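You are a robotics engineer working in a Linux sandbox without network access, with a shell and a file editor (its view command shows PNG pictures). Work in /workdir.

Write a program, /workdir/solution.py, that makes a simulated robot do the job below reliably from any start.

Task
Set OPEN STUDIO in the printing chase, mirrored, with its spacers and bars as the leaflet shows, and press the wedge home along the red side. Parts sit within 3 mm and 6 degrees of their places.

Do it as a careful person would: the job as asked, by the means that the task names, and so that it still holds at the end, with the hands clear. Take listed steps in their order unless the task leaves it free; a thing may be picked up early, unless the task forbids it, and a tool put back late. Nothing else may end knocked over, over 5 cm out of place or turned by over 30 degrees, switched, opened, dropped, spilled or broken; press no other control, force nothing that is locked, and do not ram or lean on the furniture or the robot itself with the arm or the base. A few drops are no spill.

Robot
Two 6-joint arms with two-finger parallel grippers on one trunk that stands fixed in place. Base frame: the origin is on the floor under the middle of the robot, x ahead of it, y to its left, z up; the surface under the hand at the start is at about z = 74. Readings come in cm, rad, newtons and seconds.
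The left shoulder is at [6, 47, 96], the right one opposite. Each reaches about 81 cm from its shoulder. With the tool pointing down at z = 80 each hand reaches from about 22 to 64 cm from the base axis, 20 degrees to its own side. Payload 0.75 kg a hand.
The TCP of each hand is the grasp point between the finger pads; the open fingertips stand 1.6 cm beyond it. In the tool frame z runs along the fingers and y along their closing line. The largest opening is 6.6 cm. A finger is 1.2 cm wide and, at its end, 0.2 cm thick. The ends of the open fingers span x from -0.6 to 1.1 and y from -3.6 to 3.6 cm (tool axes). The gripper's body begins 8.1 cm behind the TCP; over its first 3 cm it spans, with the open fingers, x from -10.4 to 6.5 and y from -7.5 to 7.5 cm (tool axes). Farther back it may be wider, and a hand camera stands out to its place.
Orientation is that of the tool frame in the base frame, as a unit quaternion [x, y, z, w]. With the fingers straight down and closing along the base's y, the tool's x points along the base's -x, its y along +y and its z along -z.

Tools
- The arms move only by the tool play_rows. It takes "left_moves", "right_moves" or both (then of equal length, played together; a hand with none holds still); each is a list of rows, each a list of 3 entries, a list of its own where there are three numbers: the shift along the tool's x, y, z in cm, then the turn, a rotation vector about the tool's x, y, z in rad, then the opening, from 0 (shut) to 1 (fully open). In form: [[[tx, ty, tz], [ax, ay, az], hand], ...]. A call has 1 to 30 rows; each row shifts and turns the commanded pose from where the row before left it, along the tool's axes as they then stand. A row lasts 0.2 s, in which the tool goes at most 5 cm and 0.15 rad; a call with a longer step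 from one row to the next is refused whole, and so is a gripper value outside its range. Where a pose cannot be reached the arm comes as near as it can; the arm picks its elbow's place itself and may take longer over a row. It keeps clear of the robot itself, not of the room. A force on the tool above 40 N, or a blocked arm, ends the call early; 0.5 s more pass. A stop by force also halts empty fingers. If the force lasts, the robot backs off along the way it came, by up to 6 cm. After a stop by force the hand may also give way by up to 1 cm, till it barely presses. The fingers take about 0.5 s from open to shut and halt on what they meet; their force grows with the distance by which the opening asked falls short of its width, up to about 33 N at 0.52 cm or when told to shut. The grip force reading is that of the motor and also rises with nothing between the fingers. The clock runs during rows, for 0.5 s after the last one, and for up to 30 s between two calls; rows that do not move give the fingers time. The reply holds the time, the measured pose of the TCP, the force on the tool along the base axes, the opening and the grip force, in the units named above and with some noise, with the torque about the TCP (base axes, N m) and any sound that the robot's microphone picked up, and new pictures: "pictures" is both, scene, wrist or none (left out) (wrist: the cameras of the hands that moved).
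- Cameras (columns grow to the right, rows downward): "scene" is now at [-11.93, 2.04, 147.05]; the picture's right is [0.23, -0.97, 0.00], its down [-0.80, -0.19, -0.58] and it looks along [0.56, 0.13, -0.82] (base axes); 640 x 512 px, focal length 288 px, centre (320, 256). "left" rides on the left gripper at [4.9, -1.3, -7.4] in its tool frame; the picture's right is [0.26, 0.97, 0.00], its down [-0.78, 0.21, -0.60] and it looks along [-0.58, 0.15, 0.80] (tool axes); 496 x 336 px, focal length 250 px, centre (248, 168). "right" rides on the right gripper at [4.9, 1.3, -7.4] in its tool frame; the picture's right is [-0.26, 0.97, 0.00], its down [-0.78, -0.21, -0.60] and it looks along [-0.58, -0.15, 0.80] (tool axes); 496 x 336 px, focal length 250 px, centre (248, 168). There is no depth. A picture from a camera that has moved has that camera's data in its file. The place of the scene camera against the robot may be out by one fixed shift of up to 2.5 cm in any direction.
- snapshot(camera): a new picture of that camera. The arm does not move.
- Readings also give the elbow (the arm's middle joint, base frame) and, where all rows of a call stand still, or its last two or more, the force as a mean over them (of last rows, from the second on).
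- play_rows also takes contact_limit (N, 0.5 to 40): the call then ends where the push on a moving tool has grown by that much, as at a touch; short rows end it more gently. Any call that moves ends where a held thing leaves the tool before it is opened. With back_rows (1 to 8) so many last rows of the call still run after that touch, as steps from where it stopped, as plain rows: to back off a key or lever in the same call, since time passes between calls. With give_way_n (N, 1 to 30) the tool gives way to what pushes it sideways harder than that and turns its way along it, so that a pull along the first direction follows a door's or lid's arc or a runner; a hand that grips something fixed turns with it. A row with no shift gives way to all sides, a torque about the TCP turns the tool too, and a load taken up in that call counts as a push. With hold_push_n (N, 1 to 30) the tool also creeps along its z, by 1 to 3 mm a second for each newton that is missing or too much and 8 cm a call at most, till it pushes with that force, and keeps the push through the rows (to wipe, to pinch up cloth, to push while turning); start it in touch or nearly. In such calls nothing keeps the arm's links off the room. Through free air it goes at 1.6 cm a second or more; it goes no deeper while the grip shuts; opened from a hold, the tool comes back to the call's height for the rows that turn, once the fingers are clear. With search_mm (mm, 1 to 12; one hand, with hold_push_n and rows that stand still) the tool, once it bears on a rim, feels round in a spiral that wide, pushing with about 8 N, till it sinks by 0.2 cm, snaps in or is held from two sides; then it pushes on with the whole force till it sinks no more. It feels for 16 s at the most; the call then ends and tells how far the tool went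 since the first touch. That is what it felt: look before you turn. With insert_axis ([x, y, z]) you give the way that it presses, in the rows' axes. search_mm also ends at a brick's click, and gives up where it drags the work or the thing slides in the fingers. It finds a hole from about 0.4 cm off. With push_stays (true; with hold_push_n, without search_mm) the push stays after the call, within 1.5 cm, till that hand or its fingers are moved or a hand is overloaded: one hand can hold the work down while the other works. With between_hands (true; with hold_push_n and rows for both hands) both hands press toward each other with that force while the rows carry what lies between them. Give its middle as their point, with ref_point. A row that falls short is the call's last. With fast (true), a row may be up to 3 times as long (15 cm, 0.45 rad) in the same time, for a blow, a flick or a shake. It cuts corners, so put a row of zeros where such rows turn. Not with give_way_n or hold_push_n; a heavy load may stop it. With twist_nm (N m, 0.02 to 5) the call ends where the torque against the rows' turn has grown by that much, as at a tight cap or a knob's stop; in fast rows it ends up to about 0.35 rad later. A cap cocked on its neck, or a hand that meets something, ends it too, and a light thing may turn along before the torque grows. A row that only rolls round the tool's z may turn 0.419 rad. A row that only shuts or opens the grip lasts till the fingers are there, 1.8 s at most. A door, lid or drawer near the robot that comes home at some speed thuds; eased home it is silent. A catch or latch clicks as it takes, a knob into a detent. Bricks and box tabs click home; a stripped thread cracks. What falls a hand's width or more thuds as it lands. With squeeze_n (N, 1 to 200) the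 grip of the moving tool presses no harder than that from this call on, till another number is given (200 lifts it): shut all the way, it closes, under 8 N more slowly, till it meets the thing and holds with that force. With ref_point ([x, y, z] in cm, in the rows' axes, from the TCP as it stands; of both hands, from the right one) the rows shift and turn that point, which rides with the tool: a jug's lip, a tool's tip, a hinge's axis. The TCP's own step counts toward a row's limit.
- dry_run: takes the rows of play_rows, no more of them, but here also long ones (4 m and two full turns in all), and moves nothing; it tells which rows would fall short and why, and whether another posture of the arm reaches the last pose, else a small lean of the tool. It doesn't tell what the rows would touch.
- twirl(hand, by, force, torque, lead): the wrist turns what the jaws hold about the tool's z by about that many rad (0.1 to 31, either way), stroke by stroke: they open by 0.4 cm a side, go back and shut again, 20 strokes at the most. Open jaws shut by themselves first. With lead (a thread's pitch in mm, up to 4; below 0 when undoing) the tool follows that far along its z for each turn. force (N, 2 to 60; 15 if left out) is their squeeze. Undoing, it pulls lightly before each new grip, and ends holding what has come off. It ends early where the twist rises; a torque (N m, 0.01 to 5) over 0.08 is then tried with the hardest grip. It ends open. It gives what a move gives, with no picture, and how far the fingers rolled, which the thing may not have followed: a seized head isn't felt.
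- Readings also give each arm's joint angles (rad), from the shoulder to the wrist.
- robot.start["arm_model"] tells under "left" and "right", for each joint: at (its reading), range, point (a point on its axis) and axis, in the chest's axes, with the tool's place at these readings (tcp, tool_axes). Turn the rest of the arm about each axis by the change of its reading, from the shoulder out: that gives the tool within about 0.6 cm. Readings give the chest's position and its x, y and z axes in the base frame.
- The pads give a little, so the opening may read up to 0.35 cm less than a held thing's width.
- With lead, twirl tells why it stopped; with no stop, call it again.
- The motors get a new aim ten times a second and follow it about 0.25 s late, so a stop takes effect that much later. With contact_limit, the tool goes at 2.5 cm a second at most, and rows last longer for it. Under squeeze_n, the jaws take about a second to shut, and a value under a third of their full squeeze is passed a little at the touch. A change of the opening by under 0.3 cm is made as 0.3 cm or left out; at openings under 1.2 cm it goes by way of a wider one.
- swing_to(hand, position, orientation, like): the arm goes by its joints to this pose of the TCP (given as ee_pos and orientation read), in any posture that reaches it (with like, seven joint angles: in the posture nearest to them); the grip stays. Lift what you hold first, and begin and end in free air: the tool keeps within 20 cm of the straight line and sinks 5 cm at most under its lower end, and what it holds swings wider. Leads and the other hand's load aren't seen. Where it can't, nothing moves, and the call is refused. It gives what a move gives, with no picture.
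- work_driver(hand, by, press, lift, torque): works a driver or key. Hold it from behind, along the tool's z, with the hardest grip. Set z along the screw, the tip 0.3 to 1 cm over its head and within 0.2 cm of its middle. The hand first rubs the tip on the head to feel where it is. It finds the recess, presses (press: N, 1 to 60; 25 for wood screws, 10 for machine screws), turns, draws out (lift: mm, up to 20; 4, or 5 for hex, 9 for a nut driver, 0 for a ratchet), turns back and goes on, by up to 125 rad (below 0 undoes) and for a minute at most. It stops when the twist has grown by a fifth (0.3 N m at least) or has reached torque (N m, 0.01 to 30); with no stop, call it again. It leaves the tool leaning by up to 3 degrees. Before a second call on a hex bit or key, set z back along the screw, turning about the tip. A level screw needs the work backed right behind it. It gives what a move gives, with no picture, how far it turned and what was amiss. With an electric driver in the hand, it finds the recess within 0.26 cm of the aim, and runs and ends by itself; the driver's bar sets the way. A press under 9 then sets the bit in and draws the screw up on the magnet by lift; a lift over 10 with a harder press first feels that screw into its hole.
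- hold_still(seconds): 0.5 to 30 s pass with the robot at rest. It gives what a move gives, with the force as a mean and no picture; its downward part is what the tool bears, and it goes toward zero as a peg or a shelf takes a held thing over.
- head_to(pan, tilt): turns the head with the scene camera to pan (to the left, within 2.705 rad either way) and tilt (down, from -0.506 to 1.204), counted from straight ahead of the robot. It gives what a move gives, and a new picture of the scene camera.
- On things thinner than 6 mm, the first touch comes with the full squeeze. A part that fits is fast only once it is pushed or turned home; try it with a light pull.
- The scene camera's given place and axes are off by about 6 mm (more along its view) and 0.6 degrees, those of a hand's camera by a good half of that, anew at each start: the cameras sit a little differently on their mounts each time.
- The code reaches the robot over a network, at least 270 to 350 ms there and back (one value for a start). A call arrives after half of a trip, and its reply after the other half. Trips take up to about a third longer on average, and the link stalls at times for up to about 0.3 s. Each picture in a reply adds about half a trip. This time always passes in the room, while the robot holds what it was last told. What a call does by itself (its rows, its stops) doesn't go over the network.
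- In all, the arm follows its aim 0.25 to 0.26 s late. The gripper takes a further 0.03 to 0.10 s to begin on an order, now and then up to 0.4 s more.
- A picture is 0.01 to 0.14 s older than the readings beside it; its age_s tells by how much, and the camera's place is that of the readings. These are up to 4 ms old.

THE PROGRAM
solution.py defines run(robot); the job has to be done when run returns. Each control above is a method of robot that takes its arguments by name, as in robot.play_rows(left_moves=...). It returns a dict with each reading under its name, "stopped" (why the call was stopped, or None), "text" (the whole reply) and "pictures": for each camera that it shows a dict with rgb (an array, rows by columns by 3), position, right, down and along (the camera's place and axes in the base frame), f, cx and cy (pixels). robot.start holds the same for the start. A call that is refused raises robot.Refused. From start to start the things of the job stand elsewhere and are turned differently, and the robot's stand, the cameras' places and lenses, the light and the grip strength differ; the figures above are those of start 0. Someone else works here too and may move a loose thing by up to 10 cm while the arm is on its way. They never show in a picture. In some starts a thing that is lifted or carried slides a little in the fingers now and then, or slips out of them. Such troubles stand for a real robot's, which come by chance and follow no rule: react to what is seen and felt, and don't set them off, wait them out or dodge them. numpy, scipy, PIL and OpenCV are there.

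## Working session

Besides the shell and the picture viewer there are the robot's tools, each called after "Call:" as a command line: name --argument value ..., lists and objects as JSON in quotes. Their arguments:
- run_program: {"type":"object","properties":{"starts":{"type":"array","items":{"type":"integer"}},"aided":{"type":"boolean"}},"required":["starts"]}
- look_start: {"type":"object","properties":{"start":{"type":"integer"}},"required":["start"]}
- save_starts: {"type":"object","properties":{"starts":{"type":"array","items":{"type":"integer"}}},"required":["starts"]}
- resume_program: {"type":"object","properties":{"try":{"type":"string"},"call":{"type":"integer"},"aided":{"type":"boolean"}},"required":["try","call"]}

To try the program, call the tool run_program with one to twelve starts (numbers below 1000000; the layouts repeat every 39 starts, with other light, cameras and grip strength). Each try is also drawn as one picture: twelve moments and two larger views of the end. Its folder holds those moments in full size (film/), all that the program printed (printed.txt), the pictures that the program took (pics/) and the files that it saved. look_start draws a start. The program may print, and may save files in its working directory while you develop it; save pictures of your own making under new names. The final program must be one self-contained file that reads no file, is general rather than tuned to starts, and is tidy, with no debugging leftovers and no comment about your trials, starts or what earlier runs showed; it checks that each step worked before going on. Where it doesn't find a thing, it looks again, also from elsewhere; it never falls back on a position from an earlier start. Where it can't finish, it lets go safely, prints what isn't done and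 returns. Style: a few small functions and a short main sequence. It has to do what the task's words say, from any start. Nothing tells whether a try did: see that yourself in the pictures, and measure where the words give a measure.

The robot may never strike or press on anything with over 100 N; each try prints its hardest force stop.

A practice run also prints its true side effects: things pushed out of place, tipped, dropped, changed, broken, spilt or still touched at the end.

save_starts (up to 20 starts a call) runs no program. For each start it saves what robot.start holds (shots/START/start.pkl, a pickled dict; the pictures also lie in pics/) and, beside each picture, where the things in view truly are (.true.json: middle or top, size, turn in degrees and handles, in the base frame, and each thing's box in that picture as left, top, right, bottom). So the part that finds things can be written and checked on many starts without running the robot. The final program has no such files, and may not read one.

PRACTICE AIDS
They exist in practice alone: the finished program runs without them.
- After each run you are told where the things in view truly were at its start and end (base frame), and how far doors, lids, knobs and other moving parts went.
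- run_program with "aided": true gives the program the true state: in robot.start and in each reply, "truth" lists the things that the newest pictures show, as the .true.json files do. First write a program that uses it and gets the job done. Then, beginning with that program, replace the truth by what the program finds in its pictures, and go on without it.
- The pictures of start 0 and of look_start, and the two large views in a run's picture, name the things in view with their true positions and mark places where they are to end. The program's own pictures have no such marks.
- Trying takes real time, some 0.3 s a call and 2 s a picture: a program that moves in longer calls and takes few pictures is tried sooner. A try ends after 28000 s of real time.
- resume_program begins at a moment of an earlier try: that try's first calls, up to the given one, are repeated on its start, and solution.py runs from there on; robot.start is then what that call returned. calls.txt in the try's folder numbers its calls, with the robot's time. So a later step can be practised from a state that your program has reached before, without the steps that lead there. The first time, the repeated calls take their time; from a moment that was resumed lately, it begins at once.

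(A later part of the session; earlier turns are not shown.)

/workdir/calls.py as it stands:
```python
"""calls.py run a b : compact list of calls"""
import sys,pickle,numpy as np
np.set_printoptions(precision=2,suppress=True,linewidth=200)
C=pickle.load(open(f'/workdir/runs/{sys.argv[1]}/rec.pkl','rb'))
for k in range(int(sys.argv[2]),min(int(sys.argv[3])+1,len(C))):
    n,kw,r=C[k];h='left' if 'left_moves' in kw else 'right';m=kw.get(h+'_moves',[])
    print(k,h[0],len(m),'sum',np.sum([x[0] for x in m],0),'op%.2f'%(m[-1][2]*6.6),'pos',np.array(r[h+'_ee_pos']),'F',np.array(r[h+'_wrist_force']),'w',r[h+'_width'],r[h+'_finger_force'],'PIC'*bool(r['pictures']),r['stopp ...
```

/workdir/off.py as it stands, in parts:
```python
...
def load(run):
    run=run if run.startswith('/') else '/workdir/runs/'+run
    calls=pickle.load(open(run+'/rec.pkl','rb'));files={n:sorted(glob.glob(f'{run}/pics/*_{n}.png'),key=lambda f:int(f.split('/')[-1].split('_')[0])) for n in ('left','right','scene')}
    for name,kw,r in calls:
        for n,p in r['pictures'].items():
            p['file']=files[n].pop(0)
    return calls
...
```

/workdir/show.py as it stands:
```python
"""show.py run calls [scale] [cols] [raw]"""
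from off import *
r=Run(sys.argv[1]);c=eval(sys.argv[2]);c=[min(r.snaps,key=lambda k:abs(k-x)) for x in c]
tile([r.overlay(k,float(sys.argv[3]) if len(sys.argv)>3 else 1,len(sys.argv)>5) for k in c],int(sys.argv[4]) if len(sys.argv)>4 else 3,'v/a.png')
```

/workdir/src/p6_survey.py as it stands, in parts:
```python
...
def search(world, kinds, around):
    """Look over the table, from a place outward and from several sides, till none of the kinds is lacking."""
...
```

Call:
run_program --starts '[57,59,60,64,67,68,69,70,39,46,61,58]' --aided true

```text
start 57: the program ran to its end; ended at 1505 s after 644 calls; force stops 0; side effects: none; picture: runs/043_start57/film.png
truly, at the start (base frame, cm): printing chase middle [52.2, 4.0, 74.8], turned -90.0 degrees; metal spacer middle [46.2, -11.7, 75.6], turned 0.0 degrees; letter o block middle [53.9, 25.9, 76.0], turned -128.0 degrees; letter p block middle [37.0, 6.6, 75.2], turned -27.0 degrees; letter e block middle [55.9, 20.5, 76.0], turned -90.0 degrees; letter n block middle [36.6, 40.0, 75.2], turned 10.0 degrees; metal spacer middle [39.9, -12.6, 74.8], turned -16.0 degrees; spacing bar middle [58.4, -15.7, 75.6], turned -90.0 degrees; letter s block middle [40.3, 29.3, 75.2], turned -39.0 degrees; letter t block middle [55.9, 16.8, 76.0], turned -90.0 degrees; letter u block middle [48.5, 24.2, 76.0], turned -90.0 degrees; letter d block middle [56.0, 42.4, 75.2], turned 71.0 degrees; letter i block middle [63.4, 27.8, 75.2], turned -65.0 degrees; letter o block middle [42.1, 20.1, 75.2], turned 164.0 degrees; spacing bar middle [54.3, -15.7, 75.6], turned -90.0 degrees; locking wedge middle [50.3, -15.7, 76.1], turned -90.0 degrees
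truly, at the end (base frame, cm): printing chase middle [51.5, 4.9, 74.8], turned -90.0 degrees; metal spacer middle [55.6, -1.0, 75.2], turned 90.0 degrees; letter o block middle [50.5, 10.3, 75.6], turned 90.0 degrees; letter p block middle [55.6, 3.8, 75.6], turned -90.0 degrees; letter e block middle [55.6, 6.0, 75.6], turned -90.0 degrees; letter n block middle [55.6, 8.5, 75.6], turned 90.0 degrees; metal spacer middle [55.6, 10.8, 75.2], turned 90.0 degrees; spacing bar middle [48.0, 5.0, 75.2], turned -90.0 degrees; letter s block middle [50.5, -0.8, 75.6], turned 90.0 degrees; letter t block middle [50.5, 1.4, 75.6], turned -90.0 degrees; letter u block middle [50.5, 3.8, 75.6], turned -90.0 degrees; letter d block middle [50.5, 6.4, 75.6], turned -90.0 degrees; letter i block middle [50.5, 8.3, 75.6], turned -90.0 degrees; letter o block middle [55.6, 1.2, 75.6], turned -90.0 degrees; spacing bar middle [53.1, 5.0, 75.2], turned -90.0 degrees; locking wedge middle [46.4, 4.9, 75.8], turned -90.0 degrees
calls 645 pics 118 real 1784s cpu 130s clock 1505

start 59: the program ran to its end; ended at 1614 s after 705 calls; force stops 0; side effects: none; picture: runs/043_start59/film.png
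truly, at the start (base frame, cm): printing chase middle [57.2, 9.0, 74.8], turned -90.0 degrees; metal spacer middle [51.4, -2.5, 75.6], turned 31.0 degrees; letter o block middle [71.1, 35.9, 75.2], turned 157.0 degrees; letter p block middle [53.5, 21.9, 76.0], turned -90.0 degrees; letter e block middle [60.9, 25.5, 76.0], turned -90.0 degrees; letter n block middle [42.7, 41.2, 75.2], turned -97.0 degrees; metal spacer middle [50.8, -7.9, 75.6], turned 103.0 degrees; spacing bar middle [63.4, -10.7, 75.6], turned -90.0 degrees; letter s block middle [40.4, 26.3, 75.2], turned 67.0 degrees; letter t block middle [60.9, 21.8, 76.0], turned -90.0 degrees; letter u block middle [53.5, 29.2, 76.0], turned -90.0 degrees; letter d block middle [58.1, 46.3, 75.2], turned 96.0 degrees; letter i block middle [60.9, 28.6, 76.0], turned -90.0 degrees; letter o block middle [47.0, 25.3, 75.2], turned 148.0 degrees; spacing bar middle [59.3, -10.7, 75.6], turned -90.0 degrees; locking wedge middle [55.4, -15.2, 75.5], turned 84.0 degrees
truly, at the end (base frame, cm): printing chase middle [56.7, 8.9, 74.8], turned -90.0 degrees; metal spacer middle [60.8, 3.0, 75.2], turned 90.0 degrees; letter o block middle [55.7, 14.3, 75.6], turned -90.0 degrees; letter p block middle [60.8, 7.8, 75.6], turned -90.0 degrees; letter e block middle [60.8, 10.1, 75.6], turned -90.0 degrees; letter n block middle [60.8, 12.5, 75.6], turned 90.0 degrees; metal spacer middle [60.8, 14.9, 75.2], turned 90.0 degrees; spacing bar middle [53.1, 8.9, 75.2], turned -90.0 degrees; letter s block middle [55.7, 3.2, 75.6], turned 90.0 degrees; letter t block middle [55.7, 5.4, 75.6], turned -90.0 degrees; letter u block middle [55.7, 7.8, 75.6], turned -90.0 degrees; letter d block middle [55.7, 10.4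, 75.6], turned -90.0 degrees; letter i block middle [55.7, 12.3, 75.6], turned 90.0 degrees; letter o block middle [60.8, 5.2, 75.6], turned -90.0 degrees; spacing bar middle [58.2, 8.9, 75.2], turned -90.0 degrees; locking wedge middle [51.6, 8.9, 75.8], turned -90.0 degrees
 496 !trouble the O is not where it was 
 501 !trouble no room for the fingers beside the O 
calls 706 pics 119 real 1930s cpu 113s clock 1614

start 60: the program ran to its end; ended at 1725 s after 709 calls; force stops 0; side effects: none; picture: runs/043_start60/film.png
truly, at the start (base frame, cm): printing chase middle [52.2, 4.0, 74.8], turned -90.0 degrees; metal spacer middle [45.1, -7.8, 75.6], turned 18.0 degrees; letter o block middle [61.8, 31.1, 75.2], turned -179.0 degrees; letter p block middle [37.3, 4.2, 75.2], turned 83.0 degrees; letter e block middle [55.9, 20.5, 76.0], turned -90.0 degrees; letter n block middle [57.7, 44.4, 75.2], turned 46.0 degrees; metal spacer middle [42.7, -18.6, 74.9], turned 45.0 degrees; spacing bar middle [58.4, -15.7, 75.6], turned -90.0 degrees; letter s block middle [37.5, 30.7, 75.2], turned -148.0 degrees; letter t block middle [55.9, 16.8, 76.0], turned -90.0 degrees; letter u block middle [42.2, 24.1, 75.2], turned 47.0 degrees; letter d block middle [39.7, 40.3, 75.2], turned -54.0 degrees; letter i block middle [67.1, 30.9, 75.2], turned -153.0 degrees; letter o block middle [48.5, 20.5, 76.0], turned -90.0 degrees; spacing bar middle [54.3, -15.7, 75.6], turned -90.0 degrees; locking wedge middle [50.3, -15.7, 76.1], turned -90.0 degrees
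truly, at the end (base frame, cm): printing chase middle [51.7, 4.0, 74.8], turned -89.0 degrees; metal spacer middle [55.8, -1.9, 75.2], turned 91.0 degrees; letter o block middle [55.8, 0.4, 75.6], turned 91.0 degrees; letter p block middle [55.8, 3.0, 75.6], turned -89.0 degrees; letter e block middle [55.7, 5.2, 75.6], turned -89.0 degrees; letter n block middle [55.7, 7.7, 75.6], turned -89.0 degrees; metal spacer middle [55.7, 10.1, 75.2], turned 91.0 degrees; spacing bar middle [48.1, 4.1, 75.2], turned -89.0 degrees; letter s block middle [50.7, -1.7, 75.6], turned -89.0 degrees; letter t block middle [50.7, 0.5, 75.6], turned -89.0 degrees; letter u block middle [50.7, 2.9, 75.6], turned -89.0 degrees; letter d block middle [50.6, 5.5, 75.6], turned -89.0 degrees; letter i block middle [50.6, 7.4, 75.6], turned 91.0 degrees; letter o block middle [50.6, 9.4, 75.6], turned 91.0 degrees; spacing bar middle [53.2, 4.1, 75.2], turned -89.0 degrees; locking wedge middle [46.5, 4.0, 75.8], turned -89.0 degrees
 302 !trouble the spacer lies otherwise than it seemed 
calls 710 pics 129 real 2055s cpu 155s clock 1724

start 64: the program ran to its end; ended at 1443 s after 664 calls; force stops 1, the hardest at 40 N; side effects: none; picture: runs/043_start64/film.png
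truly, at the start (base frame, cm): printing chase middle [52.2, 4.0, 74.8], turned -90.0 degrees; metal spacer middle [45.5, -9.3, 75.6], turned -91.0 degrees; letter o block middle [56.8, 24.4, 76.0], turned 93.0 degrees; letter p block middle [37.5, 10.2, 75.2], turned -98.0 degrees; letter e block middle [55.9, 20.5, 76.0], turned -90.0 degrees; letter n block middle [46.8, 43.3, 75.2], turned 146.0 degrees; metal spacer middle [43.9, -25.1, 74.8], turned -113.0 degrees; spacing bar middle [56.3, -25.5, 74.8], turned -1.0 degrees; letter s block middle [33.1, 20.0, 75.2], turned 106.0 degrees; letter t block middle [55.9, 16.9, 76.0], turned -90.0 degrees; letter u block middle [48.5, 24.2, 76.0], turned -90.0 degrees; letter d block middle [48.3, 35.3, 76.0], turned -90.0 degrees; letter i block middle [67.1, 33.2, 75.2], turned 117.0 degrees; letter o block middle [42.4, 21.1, 75.2], turned -87.0 degrees; spacing bar middle [54.3, -15.7, 75.6], turned -90.0 degrees; locking wedge middle [50.3, -15.7, 76.1], turned -90.0 degrees
truly, at the end (base frame, cm): printing chase middle [51.6, 4.2, 74.8], turned -90.0 degrees; metal spacer middle [55.7, 10.2, 75.2], turned 90.0 degrees; letter o block middle [55.7, 0.5, 75.6], turned 90.0 degrees; letter p block middle [55.7, 3.1, 75.6], turned -90.0 degrees; letter e block middle [55.7, 5.3, 75.6], turned -90.0 degrees; letter n block middle [55.7, 7.8, 75.6], turned -90.0 degrees; metal spacer middle [55.7, -1.8, 75.2], turned -90.0 degrees; spacing bar middle [48.0, 4.3, 75.2], turned -90.0 degrees; letter s block middle [50.6, -1.5, 75.6], turned -90.0 degrees; letter t block middle [50.6, 0.7, 75.6], turned -90.0 degrees; letter u block middle [50.6, 3.1, 75.6], turned -90.0 degrees; letter d block middle [50.6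, 5.7, 75.6], turned -90.0 degrees; letter i block middle [50.6, 7.6, 75.6], turned 90.0 degrees; letter o block middle [50.6, 9.6, 75.6], turned -90.0 degrees; spacing bar middle [53.1, 4.2, 75.2], turned -90.0 degrees; locking wedge middle [46.5, 4.2, 75.8], turned -90.0 degrees
 409 !trouble the left hand has met something 
 505 !cut short stopped in row 1 (left hand): the force on the tool passed its limit at 40 N (the readings are
calls 665 pics 116 real 1750s cpu 110s clock 1442

start 67: the program ran to its end; ended at 1484 s after 650 calls; force stops 0; side effects: none; picture: runs/043_start67/film.png
truly, at the start (base frame, cm): printing chase middle [42.2, 9.0, 74.8], turned -90.0 degrees; metal spacer middle [34.0, -4.3, 75.5], turned 66.0 degrees; letter o block middle [55.3, 35.7, 75.2], turned -52.0 degrees; letter p block middle [31.7, 22.3, 75.2], turned -86.0 degrees; letter e block middle [45.9, 25.5, 76.0], turned -90.0 degrees; letter n block middle [25.9, 41.4, 75.2], turned -171.0 degrees; metal spacer middle [30.3, -14.7, 74.8], turned -44.0 degrees; spacing bar middle [55.4, -16.6, 75.3], turned -16.0 degrees; letter s block middle [22.4, 31.5, 75.2], turned -110.0 degrees; letter t block middle [45.9, 21.8, 76.0], turned -90.0 degrees; letter u block middle [38.5, 29.2, 76.0], turned -90.0 degrees; letter d block middle [42.1, 42.9, 75.8], turned 63.0 degrees; letter i block middle [45.9, 28.6, 76.0], turned -90.0 degrees; letter o block middle [38.5, 25.5, 76.0], turned -90.0 degrees; spacing bar middle [44.3, -10.7, 75.6], turned -90.0 degrees; locking wedge middle [40.3, -10.7, 76.1], turned -90.0 degrees
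truly, at the end (base frame, cm): printing chase middle [42.0, 9.0, 74.8], turned -89.0 degrees; metal spacer middle [46.2, 3.1, 75.2], turned 91.0 degrees; letter o block middle [40.9, 14.4, 75.6], turned 91.0 degrees; letter p block middle [46.1, 7.9, 75.6], turned -89.0 degrees; letter e block middle [46.1, 10.2, 75.6], turned -89.0 degrees; letter n block middle [46.0, 12.6, 75.6], turned -89.0 degrees; metal spacer middle [46.0, 15.0, 75.2], turned -89.0 degrees; spacing bar middle [43.5, 9.0, 75.2], turned 91.0 degrees; letter s block middle [41.1, 3.3, 75.6], turned -89.0 degrees; letter t block middle [41.0, 5.5, 75.6], turned -89.0 degrees; letter u block middle [41.0, 7.9, 75.6], turned -89.0 degrees; letter d block middle [41.0, 10.5, 75.6], turned -89.0 degrees; letter i block middle [41.0, 12.4, 75.6], turned 91.0 degrees; letter o block middle [46.1, 5.4, 75.6], turned 91.0 degrees; spacing bar middle [38.4, 8.9, 75.2], turned -89.0 degrees; locking wedge middle [36.9, 8.9, 75.8], turned -89.0 degrees
 258 !trouble the left hand has met something 
calls 651 pics 117 real 1671s cpu 118s clock 1484

start 68: the program ran to its end; ended at 1670 s after 760 calls; force stops 0; side effects: none; picture: runs/043_start68/film.png
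truly, at the start (base frame, cm): printing chase middle [57.2, 4.0, 74.8], turned -90.0 degrees; metal spacer middle [51.2, -11.7, 75.6], turned 0.0 degrees; letter o block middle [59.3, 16.8, 76.0], turned -89.0 degrees; letter p block middle [50.3, 16.5, 76.0], turned -71.0 degrees; letter e block middle [60.9, 20.5, 76.0], turned -90.0 degrees; letter n block middle [49.6, 38.2, 75.7], turned -118.0 degrees; metal spacer middle [46.0, -13.2, 74.8], turned 67.0 degrees; spacing bar middle [63.4, -15.7, 75.6], turned -90.0 degrees; letter s block middle [39.9, 23.6, 75.2], turned -57.0 degrees; letter t block middle [70.3, 29.6, 75.2], turned -103.0 degrees; letter u block middle [53.5, 24.2, 76.0], turned -90.0 degrees; letter d block middle [53.3, 44.0, 75.2], turned 71.0 degrees; letter i block middle [60.7, 24.9, 76.0], turned -33.0 degrees; letter o block middle [47.7, 24.1, 75.2], turned -25.0 degrees; spacing bar middle [59.3, -15.7, 75.6], turned -90.0 degrees; locking wedge middle [55.3, -15.7, 76.1], turned -90.0 degrees
truly, at the end (base frame, cm): printing chase middle [56.7, 4.4, 74.8], turned -89.0 degrees; metal spacer middle [60.6, 10.4, 75.2], turned 91.0 degrees; letter o block middle [55.5, 9.8, 75.6], turned -89.0 degrees; letter p block middle [60.7, 3.4, 75.6], turned -89.0 degrees; letter e block middle [60.7, 5.6, 75.6], turned -89.0 degrees; letter n block middle [60.7, 8.1, 75.6], turned 91.0 degrees; metal spacer middle [60.8, -1.5, 75.2], turned 91.0 degrees; spacing bar middle [53.1, 4.4, 75.2], turned -89.0 degrees; letter s block middle [55.7, -1.3, 75.6], turned 91.0 degrees; letter t block middle [55.7, 0.9, 75.6], turned -89.0 degrees; letter u block middle [55.6, 3.3, 75.6], turned -89.0 degrees; letter d block middle [55.6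, 5.9, 75.6], turned -89.0 degrees; letter i block middle [55.6, 7.8, 75.6], turned -89.0 degrees; letter o block middle [60.8, 0.8, 75.6], turned -89.0 degrees; spacing bar middle [58.2, 4.4, 75.2], turned -89.0 degrees; locking wedge middle [51.5, 4.3, 75.8], turned -89.0 degrees
 307 !earlier spacer#17 0 [-0.27  0.11  0.49  0.36  0.01 -0.01]
calls 761 pics 123 real 1937s cpu 141s clock 1670

start 69: the program ran to its end; ended at 1447 s after 671 calls; force stops 0; side effects: none; picture: runs/043_start69/film.png
truly, at the start (base frame, cm): printing chase middle [52.1, 4.6, 74.8], turned -90.0 degrees; metal spacer middle [45.2, -12.4, 75.6], turned 143.0 degrees; letter o block middle [62.5, 30.0, 75.2], turned 4.0 degrees; letter p block middle [38.1, 7.4, 75.2], turned -39.0 degrees; letter e block middle [55.9, 20.5, 76.0], turned -90.0 degrees; letter n block middle [58.9, 40.9, 75.2], turned -86.0 degrees; metal spacer middle [40.8, -24.5, 74.8], turned -102.0 degrees; spacing bar middle [58.4, -15.7, 75.6], turned -90.0 degrees; letter s block middle [34.6, 21.0, 75.2], turned 18.0 degrees; letter t block middle [55.9, 16.9, 76.0], turned -90.0 degrees; letter u block middle [48.5, 24.2, 76.0], turned -90.0 degrees; letter d block middle [40.0, 40.8, 75.2], turned -71.0 degrees; letter i block middle [57.4, 26.6, 76.0], turned -19.0 degrees; letter o block middle [42.7, 20.6, 75.6], turned 140.0 degrees; spacing bar middle [54.3, -15.7, 75.6], turned -90.0 degrees; locking wedge middle [50.3, -15.7, 76.1], turned -90.0 degrees
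truly, at the end (base frame, cm): printing chase middle [51.6, 4.9, 74.8], turned -89.0 degrees; metal spacer middle [55.7, -1.0, 75.2], turned 91.0 degrees; letter o block middle [55.7, 1.3, 75.6], turned -89.0 degrees; letter p block middle [55.6, 3.8, 75.6], turned -89.0 degrees; letter e block middle [55.6, 6.1, 75.6], turned -89.0 degrees; letter n block middle [55.6, 8.5, 75.6], turned 91.0 degrees; metal spacer middle [55.5, 10.9, 75.2], turned -89.0 degrees; spacing bar middle [48.0, 4.9, 75.2], turned -89.0 degrees; letter s block middle [50.6, -0.9, 75.6], turned -89.0 degrees; letter t block middle [50.6, 1.4, 75.6], turned -89.0 degrees; letter u block middle [50.5, 3.8, 75.6], turned -89.0 degrees; letter d block middle [50.5, 6.3, 75.6], turned -89.0 degrees; letter i block middle [50.5, 8.3, 75.6], turned -89.0 degrees; letter o block middle [50.4, 10.3, 75.6], turned -89.0 degrees; spacing bar middle [53.1, 4.9, 75.2], turned -89.0 degrees; locking wedge middle [46.4, 4.8, 75.8], turned -89.0 degrees
 368 !resync [-0.01  0.    0.03 -0.   -0.01 -0.  ]
 520 !trouble the right hand has met something 
calls 672 pics 110 real 1701s cpu 111s clock 1447

start 70: the program ran to its end; ended at 1571 s after 694 calls; force stops 0; side effects: none; picture: runs/043_start70/film.png
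truly, at the start (base frame, cm): printing chase middle [57.4, 9.0, 74.8], turned -88.0 degrees; metal spacer middle [51.2, -6.7, 75.6], turned 0.0 degrees; letter o block middle [71.0, 38.2, 75.2], turned 131.0 degrees; letter p block middle [41.8, 16.2, 75.2], turned -58.0 degrees; letter e block middle [62.7, 31.9, 76.0], turned -84.0 degrees; letter n block middle [44.3, 42.9, 75.2], turned 172.0 degrees; metal spacer middle [44.9, -14.5, 74.8], turned -99.0 degrees; spacing bar middle [63.4, -10.7, 75.6], turned -90.0 degrees; letter s block middle [41.1, 24.2, 75.2], turned -88.0 degrees; letter t block middle [60.9, 21.8, 76.0], turned -90.0 degrees; letter u block middle [53.5, 29.2, 76.0], turned -90.0 degrees; letter d block middle [60.8, 46.7, 75.2], turned -22.0 degrees; letter i block middle [60.9, 28.6, 76.0], turned -90.0 degrees; letter o block middle [53.5, 25.5, 76.0], turned -90.0 degrees; spacing bar middle [59.3, -10.7, 75.6], turned -90.0 degrees; locking wedge middle [45.4, -19.8, 75.2], turned -179.0 degrees
truly, at the end (base frame, cm): printing chase middle [57.0, 9.5, 74.8], turned -88.0 degrees; metal spacer middle [60.8, 15.6, 75.2], turned 92.0 degrees; letter o block middle [55.8, 14.9, 75.6], turned 92.0 degrees; letter p block middle [61.1, 8.6, 75.6], turned -88.0 degrees; letter e block middle [61.0, 10.8, 75.6], turned -88.0 degrees; letter n block middle [60.9, 13.3, 75.6], turned -88.0 degrees; metal spacer middle [61.2, 3.7, 75.2], turned -88.0 degrees; spacing bar middle [53.4, 9.4, 75.2], turned -88.0 degrees; letter s block middle [56.1, 3.8, 75.6], turned 92.0 degrees; letter t block middle [56.0, 6.0, 75.6], turned -88.0 degrees; letter u block middle [56.0, 8.4, 75.6], turned -88.0 degrees; letter d block middle [55.9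, 11.0, 75.6], turned -88.0 degrees; letter i block middle [55.8, 12.9, 75.6], turned -88.0 degrees; letter o block middle [61.1, 6.0, 75.6], turned -88.0 degrees; spacing bar middle [58.5, 9.6, 75.2], turned -88.0 degrees; locking wedge middle [51.8, 9.4, 75.8], turned -88.0 degrees
 323 !resync [ 0.01 -0.   -0.01  0.01  0.   -0.01]
 400 !trouble the left hand has met something 
 626 !resync [ 0.02  0.   -0.03 -0.    0.03  0.02]
calls 695 pics 116 real 1875s cpu 106s clock 1571

start 39: the program ran to its end; ended at 1547 s after 683 calls; force stops 0; side effects: none; picture: runs/043_start39/film.png
truly, at the start (base frame, cm): printing chase middle [52.2, 4.0, 74.8], turned -90.0 degrees; metal spacer middle [46.2, -11.7, 75.6], turned 0.0 degrees; letter o block middle [55.9, 27.0, 76.0], turned -90.0 degrees; letter p block middle [39.8, 17.9, 75.2], turned 123.0 degrees; letter e block middle [55.9, 20.5, 76.0], turned -90.0 degrees; letter n block middle [43.5, 36.7, 75.6], turned 96.0 degrees; metal spacer middle [42.8, -19.7, 74.9], turned 58.0 degrees; spacing bar middle [58.4, -15.7, 75.6], turned -90.0 degrees; letter s block middle [36.4, 30.4, 75.2], turned -32.0 degrees; letter t block middle [66.3, 28.6, 75.2], turned 96.0 degrees; letter u block middle [48.5, 24.2, 76.0], turned -90.0 degrees; letter d block middle [53.8, 43.2, 75.2], turned 140.0 degrees; letter i block middle [55.9, 23.6, 76.0], turned -90.0 degrees; letter o block middle [48.5, 20.5, 76.0], turned -90.0 degrees; spacing bar middle [54.3, -15.7, 75.6], turned -90.0 degrees; locking wedge middle [50.3, -15.7, 76.1], turned -90.0 degrees
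truly, at the end (base frame, cm): printing chase middle [51.6, 3.9, 74.8], turned -90.0 degrees; metal spacer middle [55.7, -2.1, 75.2], turned 90.0 degrees; letter o block middle [50.6, 9.3, 75.6], turned 90.0 degrees; letter p block middle [55.7, 2.7, 75.6], turned -90.0 degrees; letter e block middle [55.7, 5.0, 75.6], turned -90.0 degrees; letter n block middle [55.7, 7.4, 75.6], turned 90.0 degrees; metal spacer middle [55.7, 9.8, 75.2], turned 90.0 degrees; spacing bar middle [48.1, 3.9, 75.2], turned -90.0 degrees; letter s block middle [50.6, -1.9, 75.6], turned 90.0 degrees; letter t block middle [50.6, 0.4, 75.6], turned -90.0 degrees; letter u block middle [50.6, 2.8, 75.6], turned -90.0 degrees; letter d block middle [50.6, 5.3, 75.6], turned -90.0 degrees; letter i block middle [50.6, 7.3, 75.6], turned 90.0 degrees; letter o block middle [55.7, 0.2, 75.6], turned -90.0 degrees; spacing bar middle [53.2, 3.8, 75.2], turned -90.0 degrees; locking wedge middle [46.5, 3.8, 75.8], turned -90.0 degrees
 209 !trouble the N does not sit in the fingers as it should 
 575 !cut short stopped in row 4 (right hand): the held thing left the tool; the commanded pose is now the mea
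 575 !trouble the right arm was stopped: stopped in row 4 (right hand): the held thing left the tool; the comm
 575 !dropped wedge#19 (48.21,-12.59,80.99 y89.9 t0.2)
 577 !resync [ 0.   -0.02 -0.   -0.01 -0.02  0.01]
 591 !cut short stopped in row 5 (right hand): the held thing left the tool; the commanded pose is now the mea
 591 !trouble the right arm was stopped: stopped in row 5 (right hand): the held thing left the tool; the comm
 591 !dropped wedge#19 (45.03,-15.33,79.48 y-96.4 t90.0)
 593 !resync [ 0.   -0.02 -0.01 -0.   -0.01  0.  ]
 598 !trouble the wedge is not where it was 
calls 684 pics 115 real 1811s cpu 116s clock 1547

start 46: the program ran to its end; ended at 1982 s after 806 calls; force stops 0; side effects: none; picture: runs/043_start46/film.png
truly, at the start (base frame, cm): printing chase middle [52.3, 10.0, 74.8], turned -88.0 degrees; metal spacer middle [46.2, -6.7, 75.6], turned 0.0 degrees; letter o block middle [65.8, 35.5, 75.2], turned 5.0 degrees; letter p block middle [38.1, 14.5, 75.2], turned -47.0 degrees; letter e block middle [55.9, 25.5, 76.0], turned -90.0 degrees; letter n block middle [44.4, 45.9, 75.2], turned 53.0 degrees; metal spacer middle [46.6, -17.9, 75.6], turned -97.0 degrees; spacing bar middle [58.4, -10.7, 75.6], turned -90.0 degrees; letter s block middle [48.5, 36.7, 76.0], turned -90.0 degrees; letter t block middle [55.9, 21.9, 76.0], turned -90.0 degrees; letter u block middle [42.7, 28.3, 75.6], turned -120.0 degrees; letter d block middle [35.3, 39.1, 75.2], turned 120.0 degrees; letter i block middle [52.5, 29.5, 76.0], turned 179.0 degrees; letter o block middle [48.5, 25.5, 76.0], turned -90.0 degrees; spacing bar middle [60.2, -20.3, 74.8], turned 1.0 degrees; locking wedge middle [50.3, -10.7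, 76.1], turned -90.0 degrees
truly, at the end (base frame, cm): printing chase middle [51.8, 10.4, 74.8], turned -88.0 degrees; metal spacer middle [56.1, 4.5, 75.2], turned -88.0 degrees; letter o block middle [50.7, 15.8, 75.6], turned 92.0 degrees; letter p block middle [55.9, 9.3, 75.6], turned -88.0 degrees; letter e block middle [55.9, 11.6, 75.6], turned -88.0 degrees; letter n block middle [55.8, 14.0, 75.6], turned -88.0 degrees; metal spacer middle [55.7, 16.5, 75.2], turned 92.0 degrees; spacing bar middle [48.3, 10.3, 75.2], turned -88.0 degrees; letter s block middle [51.0, 4.6, 75.6], turned 92.0 degrees; letter t block middle [50.9, 6.9, 75.6], turned -88.0 degrees; letter u block middle [50.8, 9.3, 75.6], turned -88.0 degrees; letter d block middle [50.8, 11.8, 75.6], turned -88.0 degrees; letter i block middle [50.7, 13.8, 75.6], turned 92.0 degrees; letter o block middle [56.0, 6.8, 75.6], turned 92.0 degrees; spacing bar middle [53.4, 10.4, 75.2], turned 92.0 degrees; locking wedge middle [46.7, 10.2, 75.8], turned -88.0 degrees
 714 !trouble the right hand has met something 
calls 807 pics 157 real 2149s cpu 137s clock 1982

start 61: the program ran to its end; ended at 1574 s after 701 calls; force stops 0; side effects: none; picture: runs/043_start61/film.png
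truly, at the start (base frame, cm): printing chase middle [52.2, 4.0, 74.8], turned -90.0 degrees; metal spacer middle [46.1, -9.2, 75.6], turned -123.0 degrees; letter o block middle [55.9, 27.0, 76.0], turned -90.0 degrees; letter p block middle [36.1, 17.3, 75.2], turned -1.0 degrees; letter e block middle [65.8, 30.2, 75.2], turned -170.0 degrees; letter n block middle [46.5, 40.8, 75.2], turned -138.0 degrees; metal spacer middle [45.6, -25.5, 74.8], turned -79.0 degrees; spacing bar middle [58.4, -15.7, 75.6], turned -90.0 degrees; letter s block middle [37.2, 27.0, 75.2], turned 116.0 degrees; letter t block middle [55.9, 16.9, 76.0], turned -90.0 degrees; letter u block middle [48.5, 24.2, 76.0], turned -90.0 degrees; letter d block middle [40.4, 39.7, 75.2], turned -44.0 degrees; letter i block middle [61.9, 32.6, 74.6], turned -121.0 degrees; letter o block middle [42.2, 19.2, 75.2], turned 3.0 degrees; spacing bar middle [54.3, -15.7, 75.6], turned -90.0 degrees; locking wedge middle [50.3, -15.7, 76.1], turned -90.0 degrees
truly, at the end (base frame, cm): printing chase middle [51.7, 4.5, 74.8], turned -90.0 degrees; metal spacer middle [55.7, 10.4, 75.2], turned 90.0 degrees; letter o block middle [50.6, 9.9, 75.6], turned -90.0 degrees; letter p block middle [55.7, 3.4, 75.6], turned -90.0 degrees; letter e block middle [55.7, 5.6, 75.6], turned -90.0 degrees; letter n block middle [55.7, 8.1, 75.6], turned 90.0 degrees; metal spacer middle [55.7, -1.5, 75.2], turned -90.0 degrees; spacing bar middle [48.1, 4.6, 75.2], turned -90.0 degrees; letter s block middle [50.6, -1.3, 75.6], turned -90.0 degrees; letter t block middle [50.6, 1.0, 75.6], turned -90.0 degrees; letter u block middle [50.6, 3.4, 75.6], turned -90.0 degrees; letter d block middle [50.6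, 5.9, 75.6], turned -90.0 degrees; letter i block middle [50.6, 7.9, 75.6], turned -90.0 degrees; letter o block middle [55.7, 0.8, 75.6], turned -90.0 degrees; spacing bar middle [53.2, 4.4, 75.2], turned -90.0 degrees; locking wedge middle [46.5, 4.5, 75.8], turned -90.0 degrees
calls 702 pics 115 real 1822s cpu 128s clock 1574

start 58: the program ran to its end; ended at 1575 s after 700 calls; force stops 0; side effects: none; picture: runs/043_start58/film.png
truly, at the start (base frame, cm): printing chase middle [52.2, 9.0, 74.8], turned -90.0 degrees; metal spacer middle [46.2, -6.7, 75.6], turned 0.0 degrees; letter o block middle [55.9, 30.3, 76.0], turned 159.0 degrees; letter p block middle [40.7, 21.5, 75.2], turned 152.0 degrees; letter e block middle [55.9, 25.5, 76.0], turned -90.0 degrees; letter n block middle [39.9, 47.6, 75.2], turned 57.0 degrees; metal spacer middle [41.5, -10.1, 74.8], turned 31.0 degrees; spacing bar middle [64.6, -16.3, 75.3], turned 162.0 degrees; letter s block middle [35.5, 30.0, 75.2], turned -60.0 degrees; letter t block middle [55.9, 21.8, 76.0], turned -90.0 degrees; letter u block middle [42.1, 27.0, 75.2], turned 65.0 degrees; letter d block middle [39.5, 41.7, 75.2], turned 63.0 degrees; letter i block middle [64.7, 35.2, 75.2], turned -166.0 degrees; letter o block middle [48.5, 25.5, 76.0], turned -90.0 degrees; spacing bar middle [54.0, -14.7, 75.6], turned -90.0 degrees; locking wedge middle [50.3, -10.7, 76.1], turned -90.0 degrees
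truly, at the end (base frame, cm): printing chase middle [51.7, 9.6, 74.8], turned -90.0 degrees; metal spacer middle [55.8, 3.7, 75.2], turned 90.0 degrees; letter o block middle [55.8, 6.0, 75.6], turned 90.0 degrees; letter p block middle [55.8, 8.5, 75.6], turned -90.0 degrees; letter e block middle [55.8, 10.8, 75.6], turned -90.0 degrees; letter n block middle [55.8, 13.2, 75.6], turned -90.0 degrees; metal spacer middle [55.8, 15.6, 75.2], turned -90.0 degrees; spacing bar middle [48.2, 9.6, 75.2], turned -90.0 degrees; letter s block middle [50.7, 3.8, 75.6], turned 90.0 degrees; letter t block middle [50.7, 6.1, 75.6], turned -90.0 degrees; letter u block middle [50.7, 8.5, 75.6], turned -90.0 degrees; letter d block middle [50.7, 11.0, 75.6], turned -90.0 degrees; letter i block middle [50.7, 13.0, 75.6], turned 90.0 degrees; letter o block middle [50.7, 15.0, 75.6], turned 90.0 degrees; spacing bar middle [53.3, 9.6, 75.2], turned -90.0 degrees; locking wedge middle [46.6, 9.6, 75.8], turned -90.0 degrees
 122 !trouble the O is not where it was 
 536 !trouble the right hand has met something 
 586 !earlier bar#20 0 [ 0.85 -1.24  0.15  0.   -0.    0.04]
calls 701 pics 123 real 1825s cpu 124s clock 1574
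```

```bash
cd /workdir; tail -3 runs/043_start64/printed.txt | cut -c1-200; awk '$1>=492 && $1<=512' runs/043_start64/log.txt | grep -v -E "track|absorb" | cut -c1-170; python3 calls.py 043_start64 499 507 | cut -c1-200;  python3 calls.py 042_start16 527 534 | cut -c1-200; grep -E "^ *[0-9]+ (eased).*" runs/04[23]_*/log.txt | awk '{print $4,$5,$6,$7,$8,$9}' | grep -E "^\(-3\.[2-5]" | cut -c1-70 | tr '\n' ';' | fold -w 230
```

```text
 409 !trouble the left hand has met something 
 505 !cut short stopped in row 1 (left hand): the force on the tool passed its limit at 40 N (the readings are
calls 665 pics 116 real 1750s cpu 110s clock 1442
 492 settled 0.11
 493 take I#8 3.40 3.28 (0.27,0.16,1.95 y179.9 t157.4)
 497 load I#8 [s0.81 n71 (35.62,7.93,78.17 y89.8 t0.4)] [-0.09  0.01  0.06  0.   -0.   -0.  ]
 499 settled 0.04
 501 settled 0.09
 502 pushed (-3.50,-1.41,0.86 y-179.6 t0.4) [-4.0, 6.0, 2.6]
 503 pushed (-3.38,-1.40,0.76 y-179.9 t0.3) [-5.5, 10.4, 10.0]
 504 eased (-3.53,-1.45,0.74 y179.9 t0.2) [4.2, -6.0, -3.8]
 505 !cut short stopped in row 1 (left hand): the force on the tool passed its limit at 40 N (the readings are from after the stop); the commanded pose is now the measure
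 510 !examine I#8 0.85 0.75 [-0.15 -0.02  0.27 -0.01  0.17  0.  ]
 510 !set I#8 left 4.41 [-0.18 -0.6   0.06 -0.   -0.   -0.01] True true(-0.1,-0.7,0.1 y0 t0) ch[37.4, 3.9]-90
499 l 2 sum [-0.08  0.15  0.47] op0.00 pos [35.61  9.21 80.07] F [ 1.  -0.4 -1.7] w 3.28 33.3    
500 l 5 sum [-1.38  0.49  2.81] op0.00 pos [35.56  9.3  77.74] F [ 0.3 -0.5  2.9] w 3.28 32.7    
501 l 2 sum [ 0.58 -0.6  -0.66] op0.00 pos [35.67  9.25 77.75] F [-1.4  1.4 -0.7] w 3.28 33.0    
502 l 5 sum [1.   0.03 1.02] op0.00 pos [35.97  8.32 77.64] F [-4.   6.   2.6] w 3.28 33.0    
503 l 3 sum [-0.02 -0.08  0.5 ] op0.00 pos [35.98  8.23 77.47] F [-5.5 10.4 10. ] w 3.28 32.6    
504 l 3 sum [-0.38 -0.39 -1.37] op0.00 pos [35.92  8.4  77.43] F [ 4.2 -6.  -3.8] w 3.28 32.9    
505 l 2 sum [0. 0. 0.] op3.98 pos [35.75  8.37 77.5 ] F [-1.   0.6 -0.3] w 3.98 0.0  stopped in row 1 (left hand): the force on the tool passed its limit at 40 N (the readings are from after the stop)
506 l 5 sum [ 2.85 -0.87 -4.73] op3.98 pos [36.17  7.96 81.93] F [-1.1 -0.4 -3.7] w 3.98 0.0    
507 l 4 sum [ 1.71 -0.44 -3.04] op6.60 pos [36.42  7.59 85.36] F [ 0.  -0.2 -3.8] w 6.58 0.1    
527 l 5 sum [-1.33  0.37  2.79] op0.00 pos [38.39 12.53 77.02] F [ 1.  -1.8  1.6] w 3.29 30.7    
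528 l 2 sum [ 0.54 -0.38 -0.67] op0.00 pos [38.32 12.6  76.98] F [-1.   0.5 -0.3] w 3.29 30.9    
529 l 4 sum [0.89 0.03 0.89] op0.00 pos [38.62 12.09 76.74] F [-5.4  6.4  2.2] w 3.29 30.7    
530 l 3 sum [ 0.03 -0.06  0.51] op0.00 pos [38.67 11.96 76.65] F [-9.1 10.5 12.2] w 3.29 31.4    
531 l 3 sum [-0.51 -0.39 -1.24] op0.00 pos [38.75 12.05 76.66] F [ 4.1 -4.9 -2.8] w 3.29 30.5    
532 l 2 sum [ 0. -0. -0.] op3.99 pos [38.57 12.07 76.65] F [-2.1  2.   0.1] w 3.67 0.1  stopped in row 1 (left hand): the force on the tool passed its limit at 40 N (the readings are from after the st
533 l 5 sum [ 2.54 -1.35 -5.01] op3.99 pos [39.1  11.58 81.19] F [-1.4  0.5 -3.5] w 3.99 0.1    
534 l 4 sum [ 1.74 -0.61 -3.23] op6.60 pos [39.62 11.18 84.8 ] F [-1.2  0.  -3.9] w 6.58 0.0    
(-3.53,4.13,0.72 y-0.5 t1.0) [5.7, -4.2, -1.4];(-3.42,-1.37,0.77 y0.3 t0.6) [3.5, -4.5, -1.4];(-3.47,-1.44,0.73 y179.8 t0.2) [5.2, -5.4, -5.2];(-3.41,-1.53,0.77 y-0.4 t0.5) [4.5, -7.9, -2.1];(-3.58,4.20,0.82 y0.0 t0.9) [6.1, -8.4,
 -2.3];(-3.48,-1.31,0.60 y180.0 t0.2) [4.1, -5.3, -4.1];(-3.52,4.08,0.83 y-0.1 t1.4) [5.3, -6.1, -3.2];(-3.55,4.14,0.78 y-0.1 t0.8) [7.3, -9.8, -3.0];(-3.41,-1.29,0.74 y179.9 t0.2) [4.1, -4.9, -2.8];(-3.50,4.05,0.88 y-0.3 t1.0) [6
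.3, -6.7, -2.7];(-3.33,-1.44,0.95 y0.2 t0.3) [4.9, -6.7, -2.9];(-3.52,4.09,0.85 y-0.3 t1.0) [8.7, -8.1, -2.7];(-3.37,-1.54,0.77 y179.8 t0.3) [4.9, -4.0, -3.1];(-3.58,4.10,0.73 y-0.1 t0.8) [7.7, -6.8, -2.1];(-3.57,4.13,0.76 y-0.0 t
1.2) [7.3, -7.8, -3.1];(-3.44,-1.56,0.91 y-0.1 t0.7) [4.0, -6.8, -3.5];(-3.56,4.12,1.15 y-179.9 t0.7) [7.6, -8.8, -3.9];(-3.36,-1.35,0.75 y179.7 t0.2) [5.6, -7.2, -4.5];(-3.59,4.17,0.83 y0.0 t0.7) [6.9, -7.4, -2.1];(-3.47,-1.32,0.
75 y-0.4 t0.4) [5.1, -7.5, -3.0];(-3.52,-1.54,0.90 y0.6 t0.1) [4.6, -7.1, -3.3];(-3.53,-1.39,0.76 y-0.3 t0.3) [4.7, -5.4, -2.7];(-3.41,-1.32,0.61 y-179.5 t0.1) [4.8, -6.0, -2.9];(-3.41,-1.63,0.76 y-0.3 t0.4) [4.9, -5.2, -2.4];(-3.
42,-1.29,0.89 y-0.3 t0.3) [2.0, -2.2, -3.4];(-3.57,4.16,0.82 y0.4 t0.7) [6.8, -8.6, -2.8];(-3.48,-1.24,0.90 y0.4 t0.3) [4.8, -6.8, -3.8];(-3.42,-1.44,0.72 y0.0 t0.6) [5.2, -6.8, -2.9];(-3.58,4.16,0.70 y0.2 t0.8) [6.8, -7.4, -3.3];
(-3.53,-1.45,0.74 y179.9 t0.2) [4.2, -6.0, -3.8];(-3.51,4.26,0.95 y179.8 t0.5) [4.5, -5.6, -3.4];(-3.57,4.13,0.85 y0.1 t1.0) [8.9, -8.7, -3.1];(-3.52,-1.52,0.76 y-180.0 t0.3) [4.7, -7.1, -4.0];(-3.55,-1.59,0.74 y-179.9 t0.3) [5.1,
 -4.6, -2.7];
```

```bash
cd /workdir && python3 - <<'EOF'
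import pickle,re
for run in ('043_start46','043_start60','042_start8'):
    S=pickle.load(open(f'runs/{run}/snaps.pkl','rb'))
    calls=[s['call'] for s in S]
    marks=[(int(l.split()[0]),' '.join(l.split()[1:3])) for l in open(f'runs/{run}/log.txt') if re.search('!(set|chase|stage|trouble)',l)]
    last=0;out=[]
    for c,m in marks:
        n=sum(last<k<=c for k in calls);last=c
        if n>6: out.append(f'{c} {m}: {n}')
    print(run,out)
EOF
```

```text
043_start46 ['162 !chase (52.98,10.18,74.77: 65', '267 !set spacer#18: 8', '432 !set spacer#15: 8']
043_start60 ['90 !chase (52.03,4.62,74.76: 40', '357 !set spacer#16: 8', '550 !set I#9: 7', '662 !set wedge#19: 8']
042_start8 ['65 !chase (42.55,-6.47,74.83: 31', '209 !set O#9: 7', '531 !set T#8: 7', '702 !trouble the: 26']
```

```bash
cd /workdir && python3 - <<'EOF'
import pickle,re
for run,a,b in (('043_start46',0,162),('043_start60',0,90),('042_start8',0,65),('042_start8',620,702)):
    S=pickle.load(open(f'runs/{run}/snaps.pkl','rb'))
    prev=None;out=[]
    for s in S:
        if not a<=s['call']<=b: continue
        now={(k,sl) for k,sl,P,h,pl in s['things']}
        pos={(k,sl):P[:3,3].round(0).astype(int).tolist() for k,sl,P,h,pl in s['things']}
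        if prev is not None and now!=prev: out.append(f"{s['call']}{s['hand'][0]}:"+','.join(['+'+k+(str(pos[k,sl]) if s['call']>20 else '') for k,sl in now-prev]+['-'+k for k,sl in prev-now]))
        prev=now
    print(run,' '.join(out))
EOF
grep '!' runs/042_start8/log.txt | awk '$1>600 && $1<760' | cut -c1-150
```

```text
043_start46 7l:+chase,+leaflet 9l:+letter board 15l:+S,+O,+R,+O,+I,+T,+E,+A 19l:+U 28l:+N[45, 46, 75] 32l:+D[36, 39, 75] 38r:+P[39, 15, 75] 62r:+bar[59, -11, 76],+spacer[47, -18, 76],+wedge[51, -11, 76] 70r:+spacer[49, -9, 76] 88r:+bar[61, -20, 75]
043_start60 7l:+chase,+leaflet 9l:+letter board 16l:+O,+E,+T,+O,+A,+I,+R 20l:+N 22l:+U[42, 25, 75] 32l:+D[39, 41, 75] 34l:+S[37, 31, 75] 37l:+P[37, 4, 73] 53l:-P 71r:+P[37, 5, 75] 76r:+bar board[52, -15, 74] 82r:+wedge[50, -15, 76],+bar[58, -15, 76],+bar[54, -15, 76] 88r:+spacer[43, -18, 75] 90r:+spacer[45, -7, 76]
042_start8 21l:+chase[43, -6, 75],+leaflet[58, -5, 89] 23l:+letter board[43, 17, 74] 29l:+O[46, 18, 76],+S[39, 22, 75],+E[46, 9, 75],+T[57, 21, 75],+I[46, 14, 75],+R[39, 18, 76],+U[39, 11, 75] 31l:+A[46, 22, 76] 33l:+D[42, 34, 75],+N[34, 28, 75] 38l:+P[32, 6, 75] 50r:+O[23, 14, 75] 55r:+bar board[42, -27, 74] 61r:+wedge[41, -26, 76],+bar[45, -26, 76],+bar[49, -26, 76],+spacer[36, -20, 76] 65r:+spacer[30, -23, 75]
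042_start8 679l:+O[22, 14, 75],-U
 615 !examine I#7 0.83 0.83 [-0.02  0.01  0.09 -0.    0.01  0.  ]
 615 !set I#7 left 2.30 [-0.13 -0.52  0.06  0.   -0.   -0.01] True true(-0.1,-0.6,0.1 y0 t0) ch[37.3, -6.2]-95
 702 !trouble the left hand has met something
 741 !examine O#14 0.88 0.89 [0.01 0.04 0.1  0.02 0.   0.  ]
 741 !set O#14 left 2.00 [-0.11 -0.11  0.07  0.    0.   -0.01] True true(-0.1,-0.1,0.1 y0 t0) ch[37.3, -6.2]-95
```

```bash
cd /workdir && export OMP_NUM_THREADS=1 && awk '$1>=50 && $1<=162' runs/043_start46/log.txt | grep -E "board|spacer|bar" | grep -v -E "absorb|letter board" | awk '$NF>0.6 || /track/' | cut -c1-110 | awk '$1<=75 || /board/ || $1>150' | head -50; python3 show.py 043_start46 "[52,54,58,62,70,162]" 1.3 3
```

```text
  60 found spacer [s0.81 n42 (47.35,-17.76,75.90 y82.1 t4.9)] 0.90
  60 unfit spacer [s0.74 n22 (47.12,-6.61,75.11 y2.0 t8.7)] 0.87
  60 unfit spacer [s0.54 n35 (46.98,-17.46,75.12 y-5.5 t43.8)] 0.75
  60 found bar [s0.99 n82 (59.31,-10.58,75.56 y91.4 t2.3)] 0.96
  60 unfit bar [s0.65 n76 (59.39,-5.67,75.39 y90.9 t1.3)] 0.74
  62 track bar#16 [s0.97 n82 (59.34,-10.57,75.62 y91.2 t2.3)] 0.94 1.00
  62 track spacer#15 [s0.84 n45 (47.40,-17.77,75.91 y82.0 t5.9)] 0.92 1.00
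  64 track spacer#15 [s0.92 n41 (47.37,-17.84,75.91 y82.3 t5.0)] 0.96 1.00
  64 found spacer [s0.83 n41 (47.02,-6.51,75.50 y1.0 t3.6)] 0.84
  66 track spacer#18 [s0.09 n56 (47.13,-6.36,75.11 y1.0 t3.7)] 0.01 1.00
  68 track bar#16 [s0.97 n89 (59.18,-10.74,75.70 y90.1 t1.5)] 0.93 1.00
  68 found spacer [s0.83 n42 (48.47,-9.57,75.01 y4.1 t10.9)] 0.92
  68 unfit spacer [s0.69 n29 (49.21,-8.75,74.88 y92.4 t29.1)] 0.62
  68 unfit spacer [s0.63 n39 (47.54,-8.69,75.58 y92.5 t11.8)] 0.61
  70 track bar#16 [s0.97 n43 (59.22,-10.60,75.64 y90.1 t1.6)] 0.92 0.50
  70 track spacer#18 [s0.78 n20 (48.55,-9.45,75.88 y3.6 t12.9)] 0.85 0.50
  70 unfit bar [s0.86 n56 (60.86,-21.58,73.35 y1.7 t5.8)] 0.79
  72 track bar#16 [s1.00 n74 (59.22,-10.63,75.55 y90.2 t0.6)] 1.00 0.88
  72 track spacer#15 [s0.75 n45 (47.38,-17.90,75.59 y82.5 t4.0)] 0.87 1.00
  72 track spacer#18 [s0.89 n31 (48.60,-9.25,75.75 y1.5 t2.7)] 0.70 0.75
  72 unfit bar [s0.69 n36 (50.40,-1.65,75.74 y3.1 t30.1)] 0.61
  74 track bar#16 [s0.92 n88 (59.21,-10.42,75.78 y90.4 t1.0)] 0.81 1.00
  74 track spacer#15 [s1.00 n36 (47.46,-17.82,75.54 y82.3 t3.6)] 0.92 1.00
  74 found bar [s0.78 n85 (61.04,-20.27,74.91 y1.1 t0.8)] 0.64
 158 track bar#16 [s0.99 n87 (59.02,-10.59,75.61 y90.1 t1.0)] 0.94 1.00
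 158 track bar#19 [s0.99 n42 (61.01,-20.29,74.84 y1.0 t2.7)] 0.91 0.50
 158 track spacer#18 [s0.89 n19 (48.44,-9.26,75.58 y1.9 t1.1)] 0.70 0.75
 162 track bar#16 [s0.73 n14 (59.14,-10.67,75.54 y90.2 t1.3)] 0.70 0.25
```

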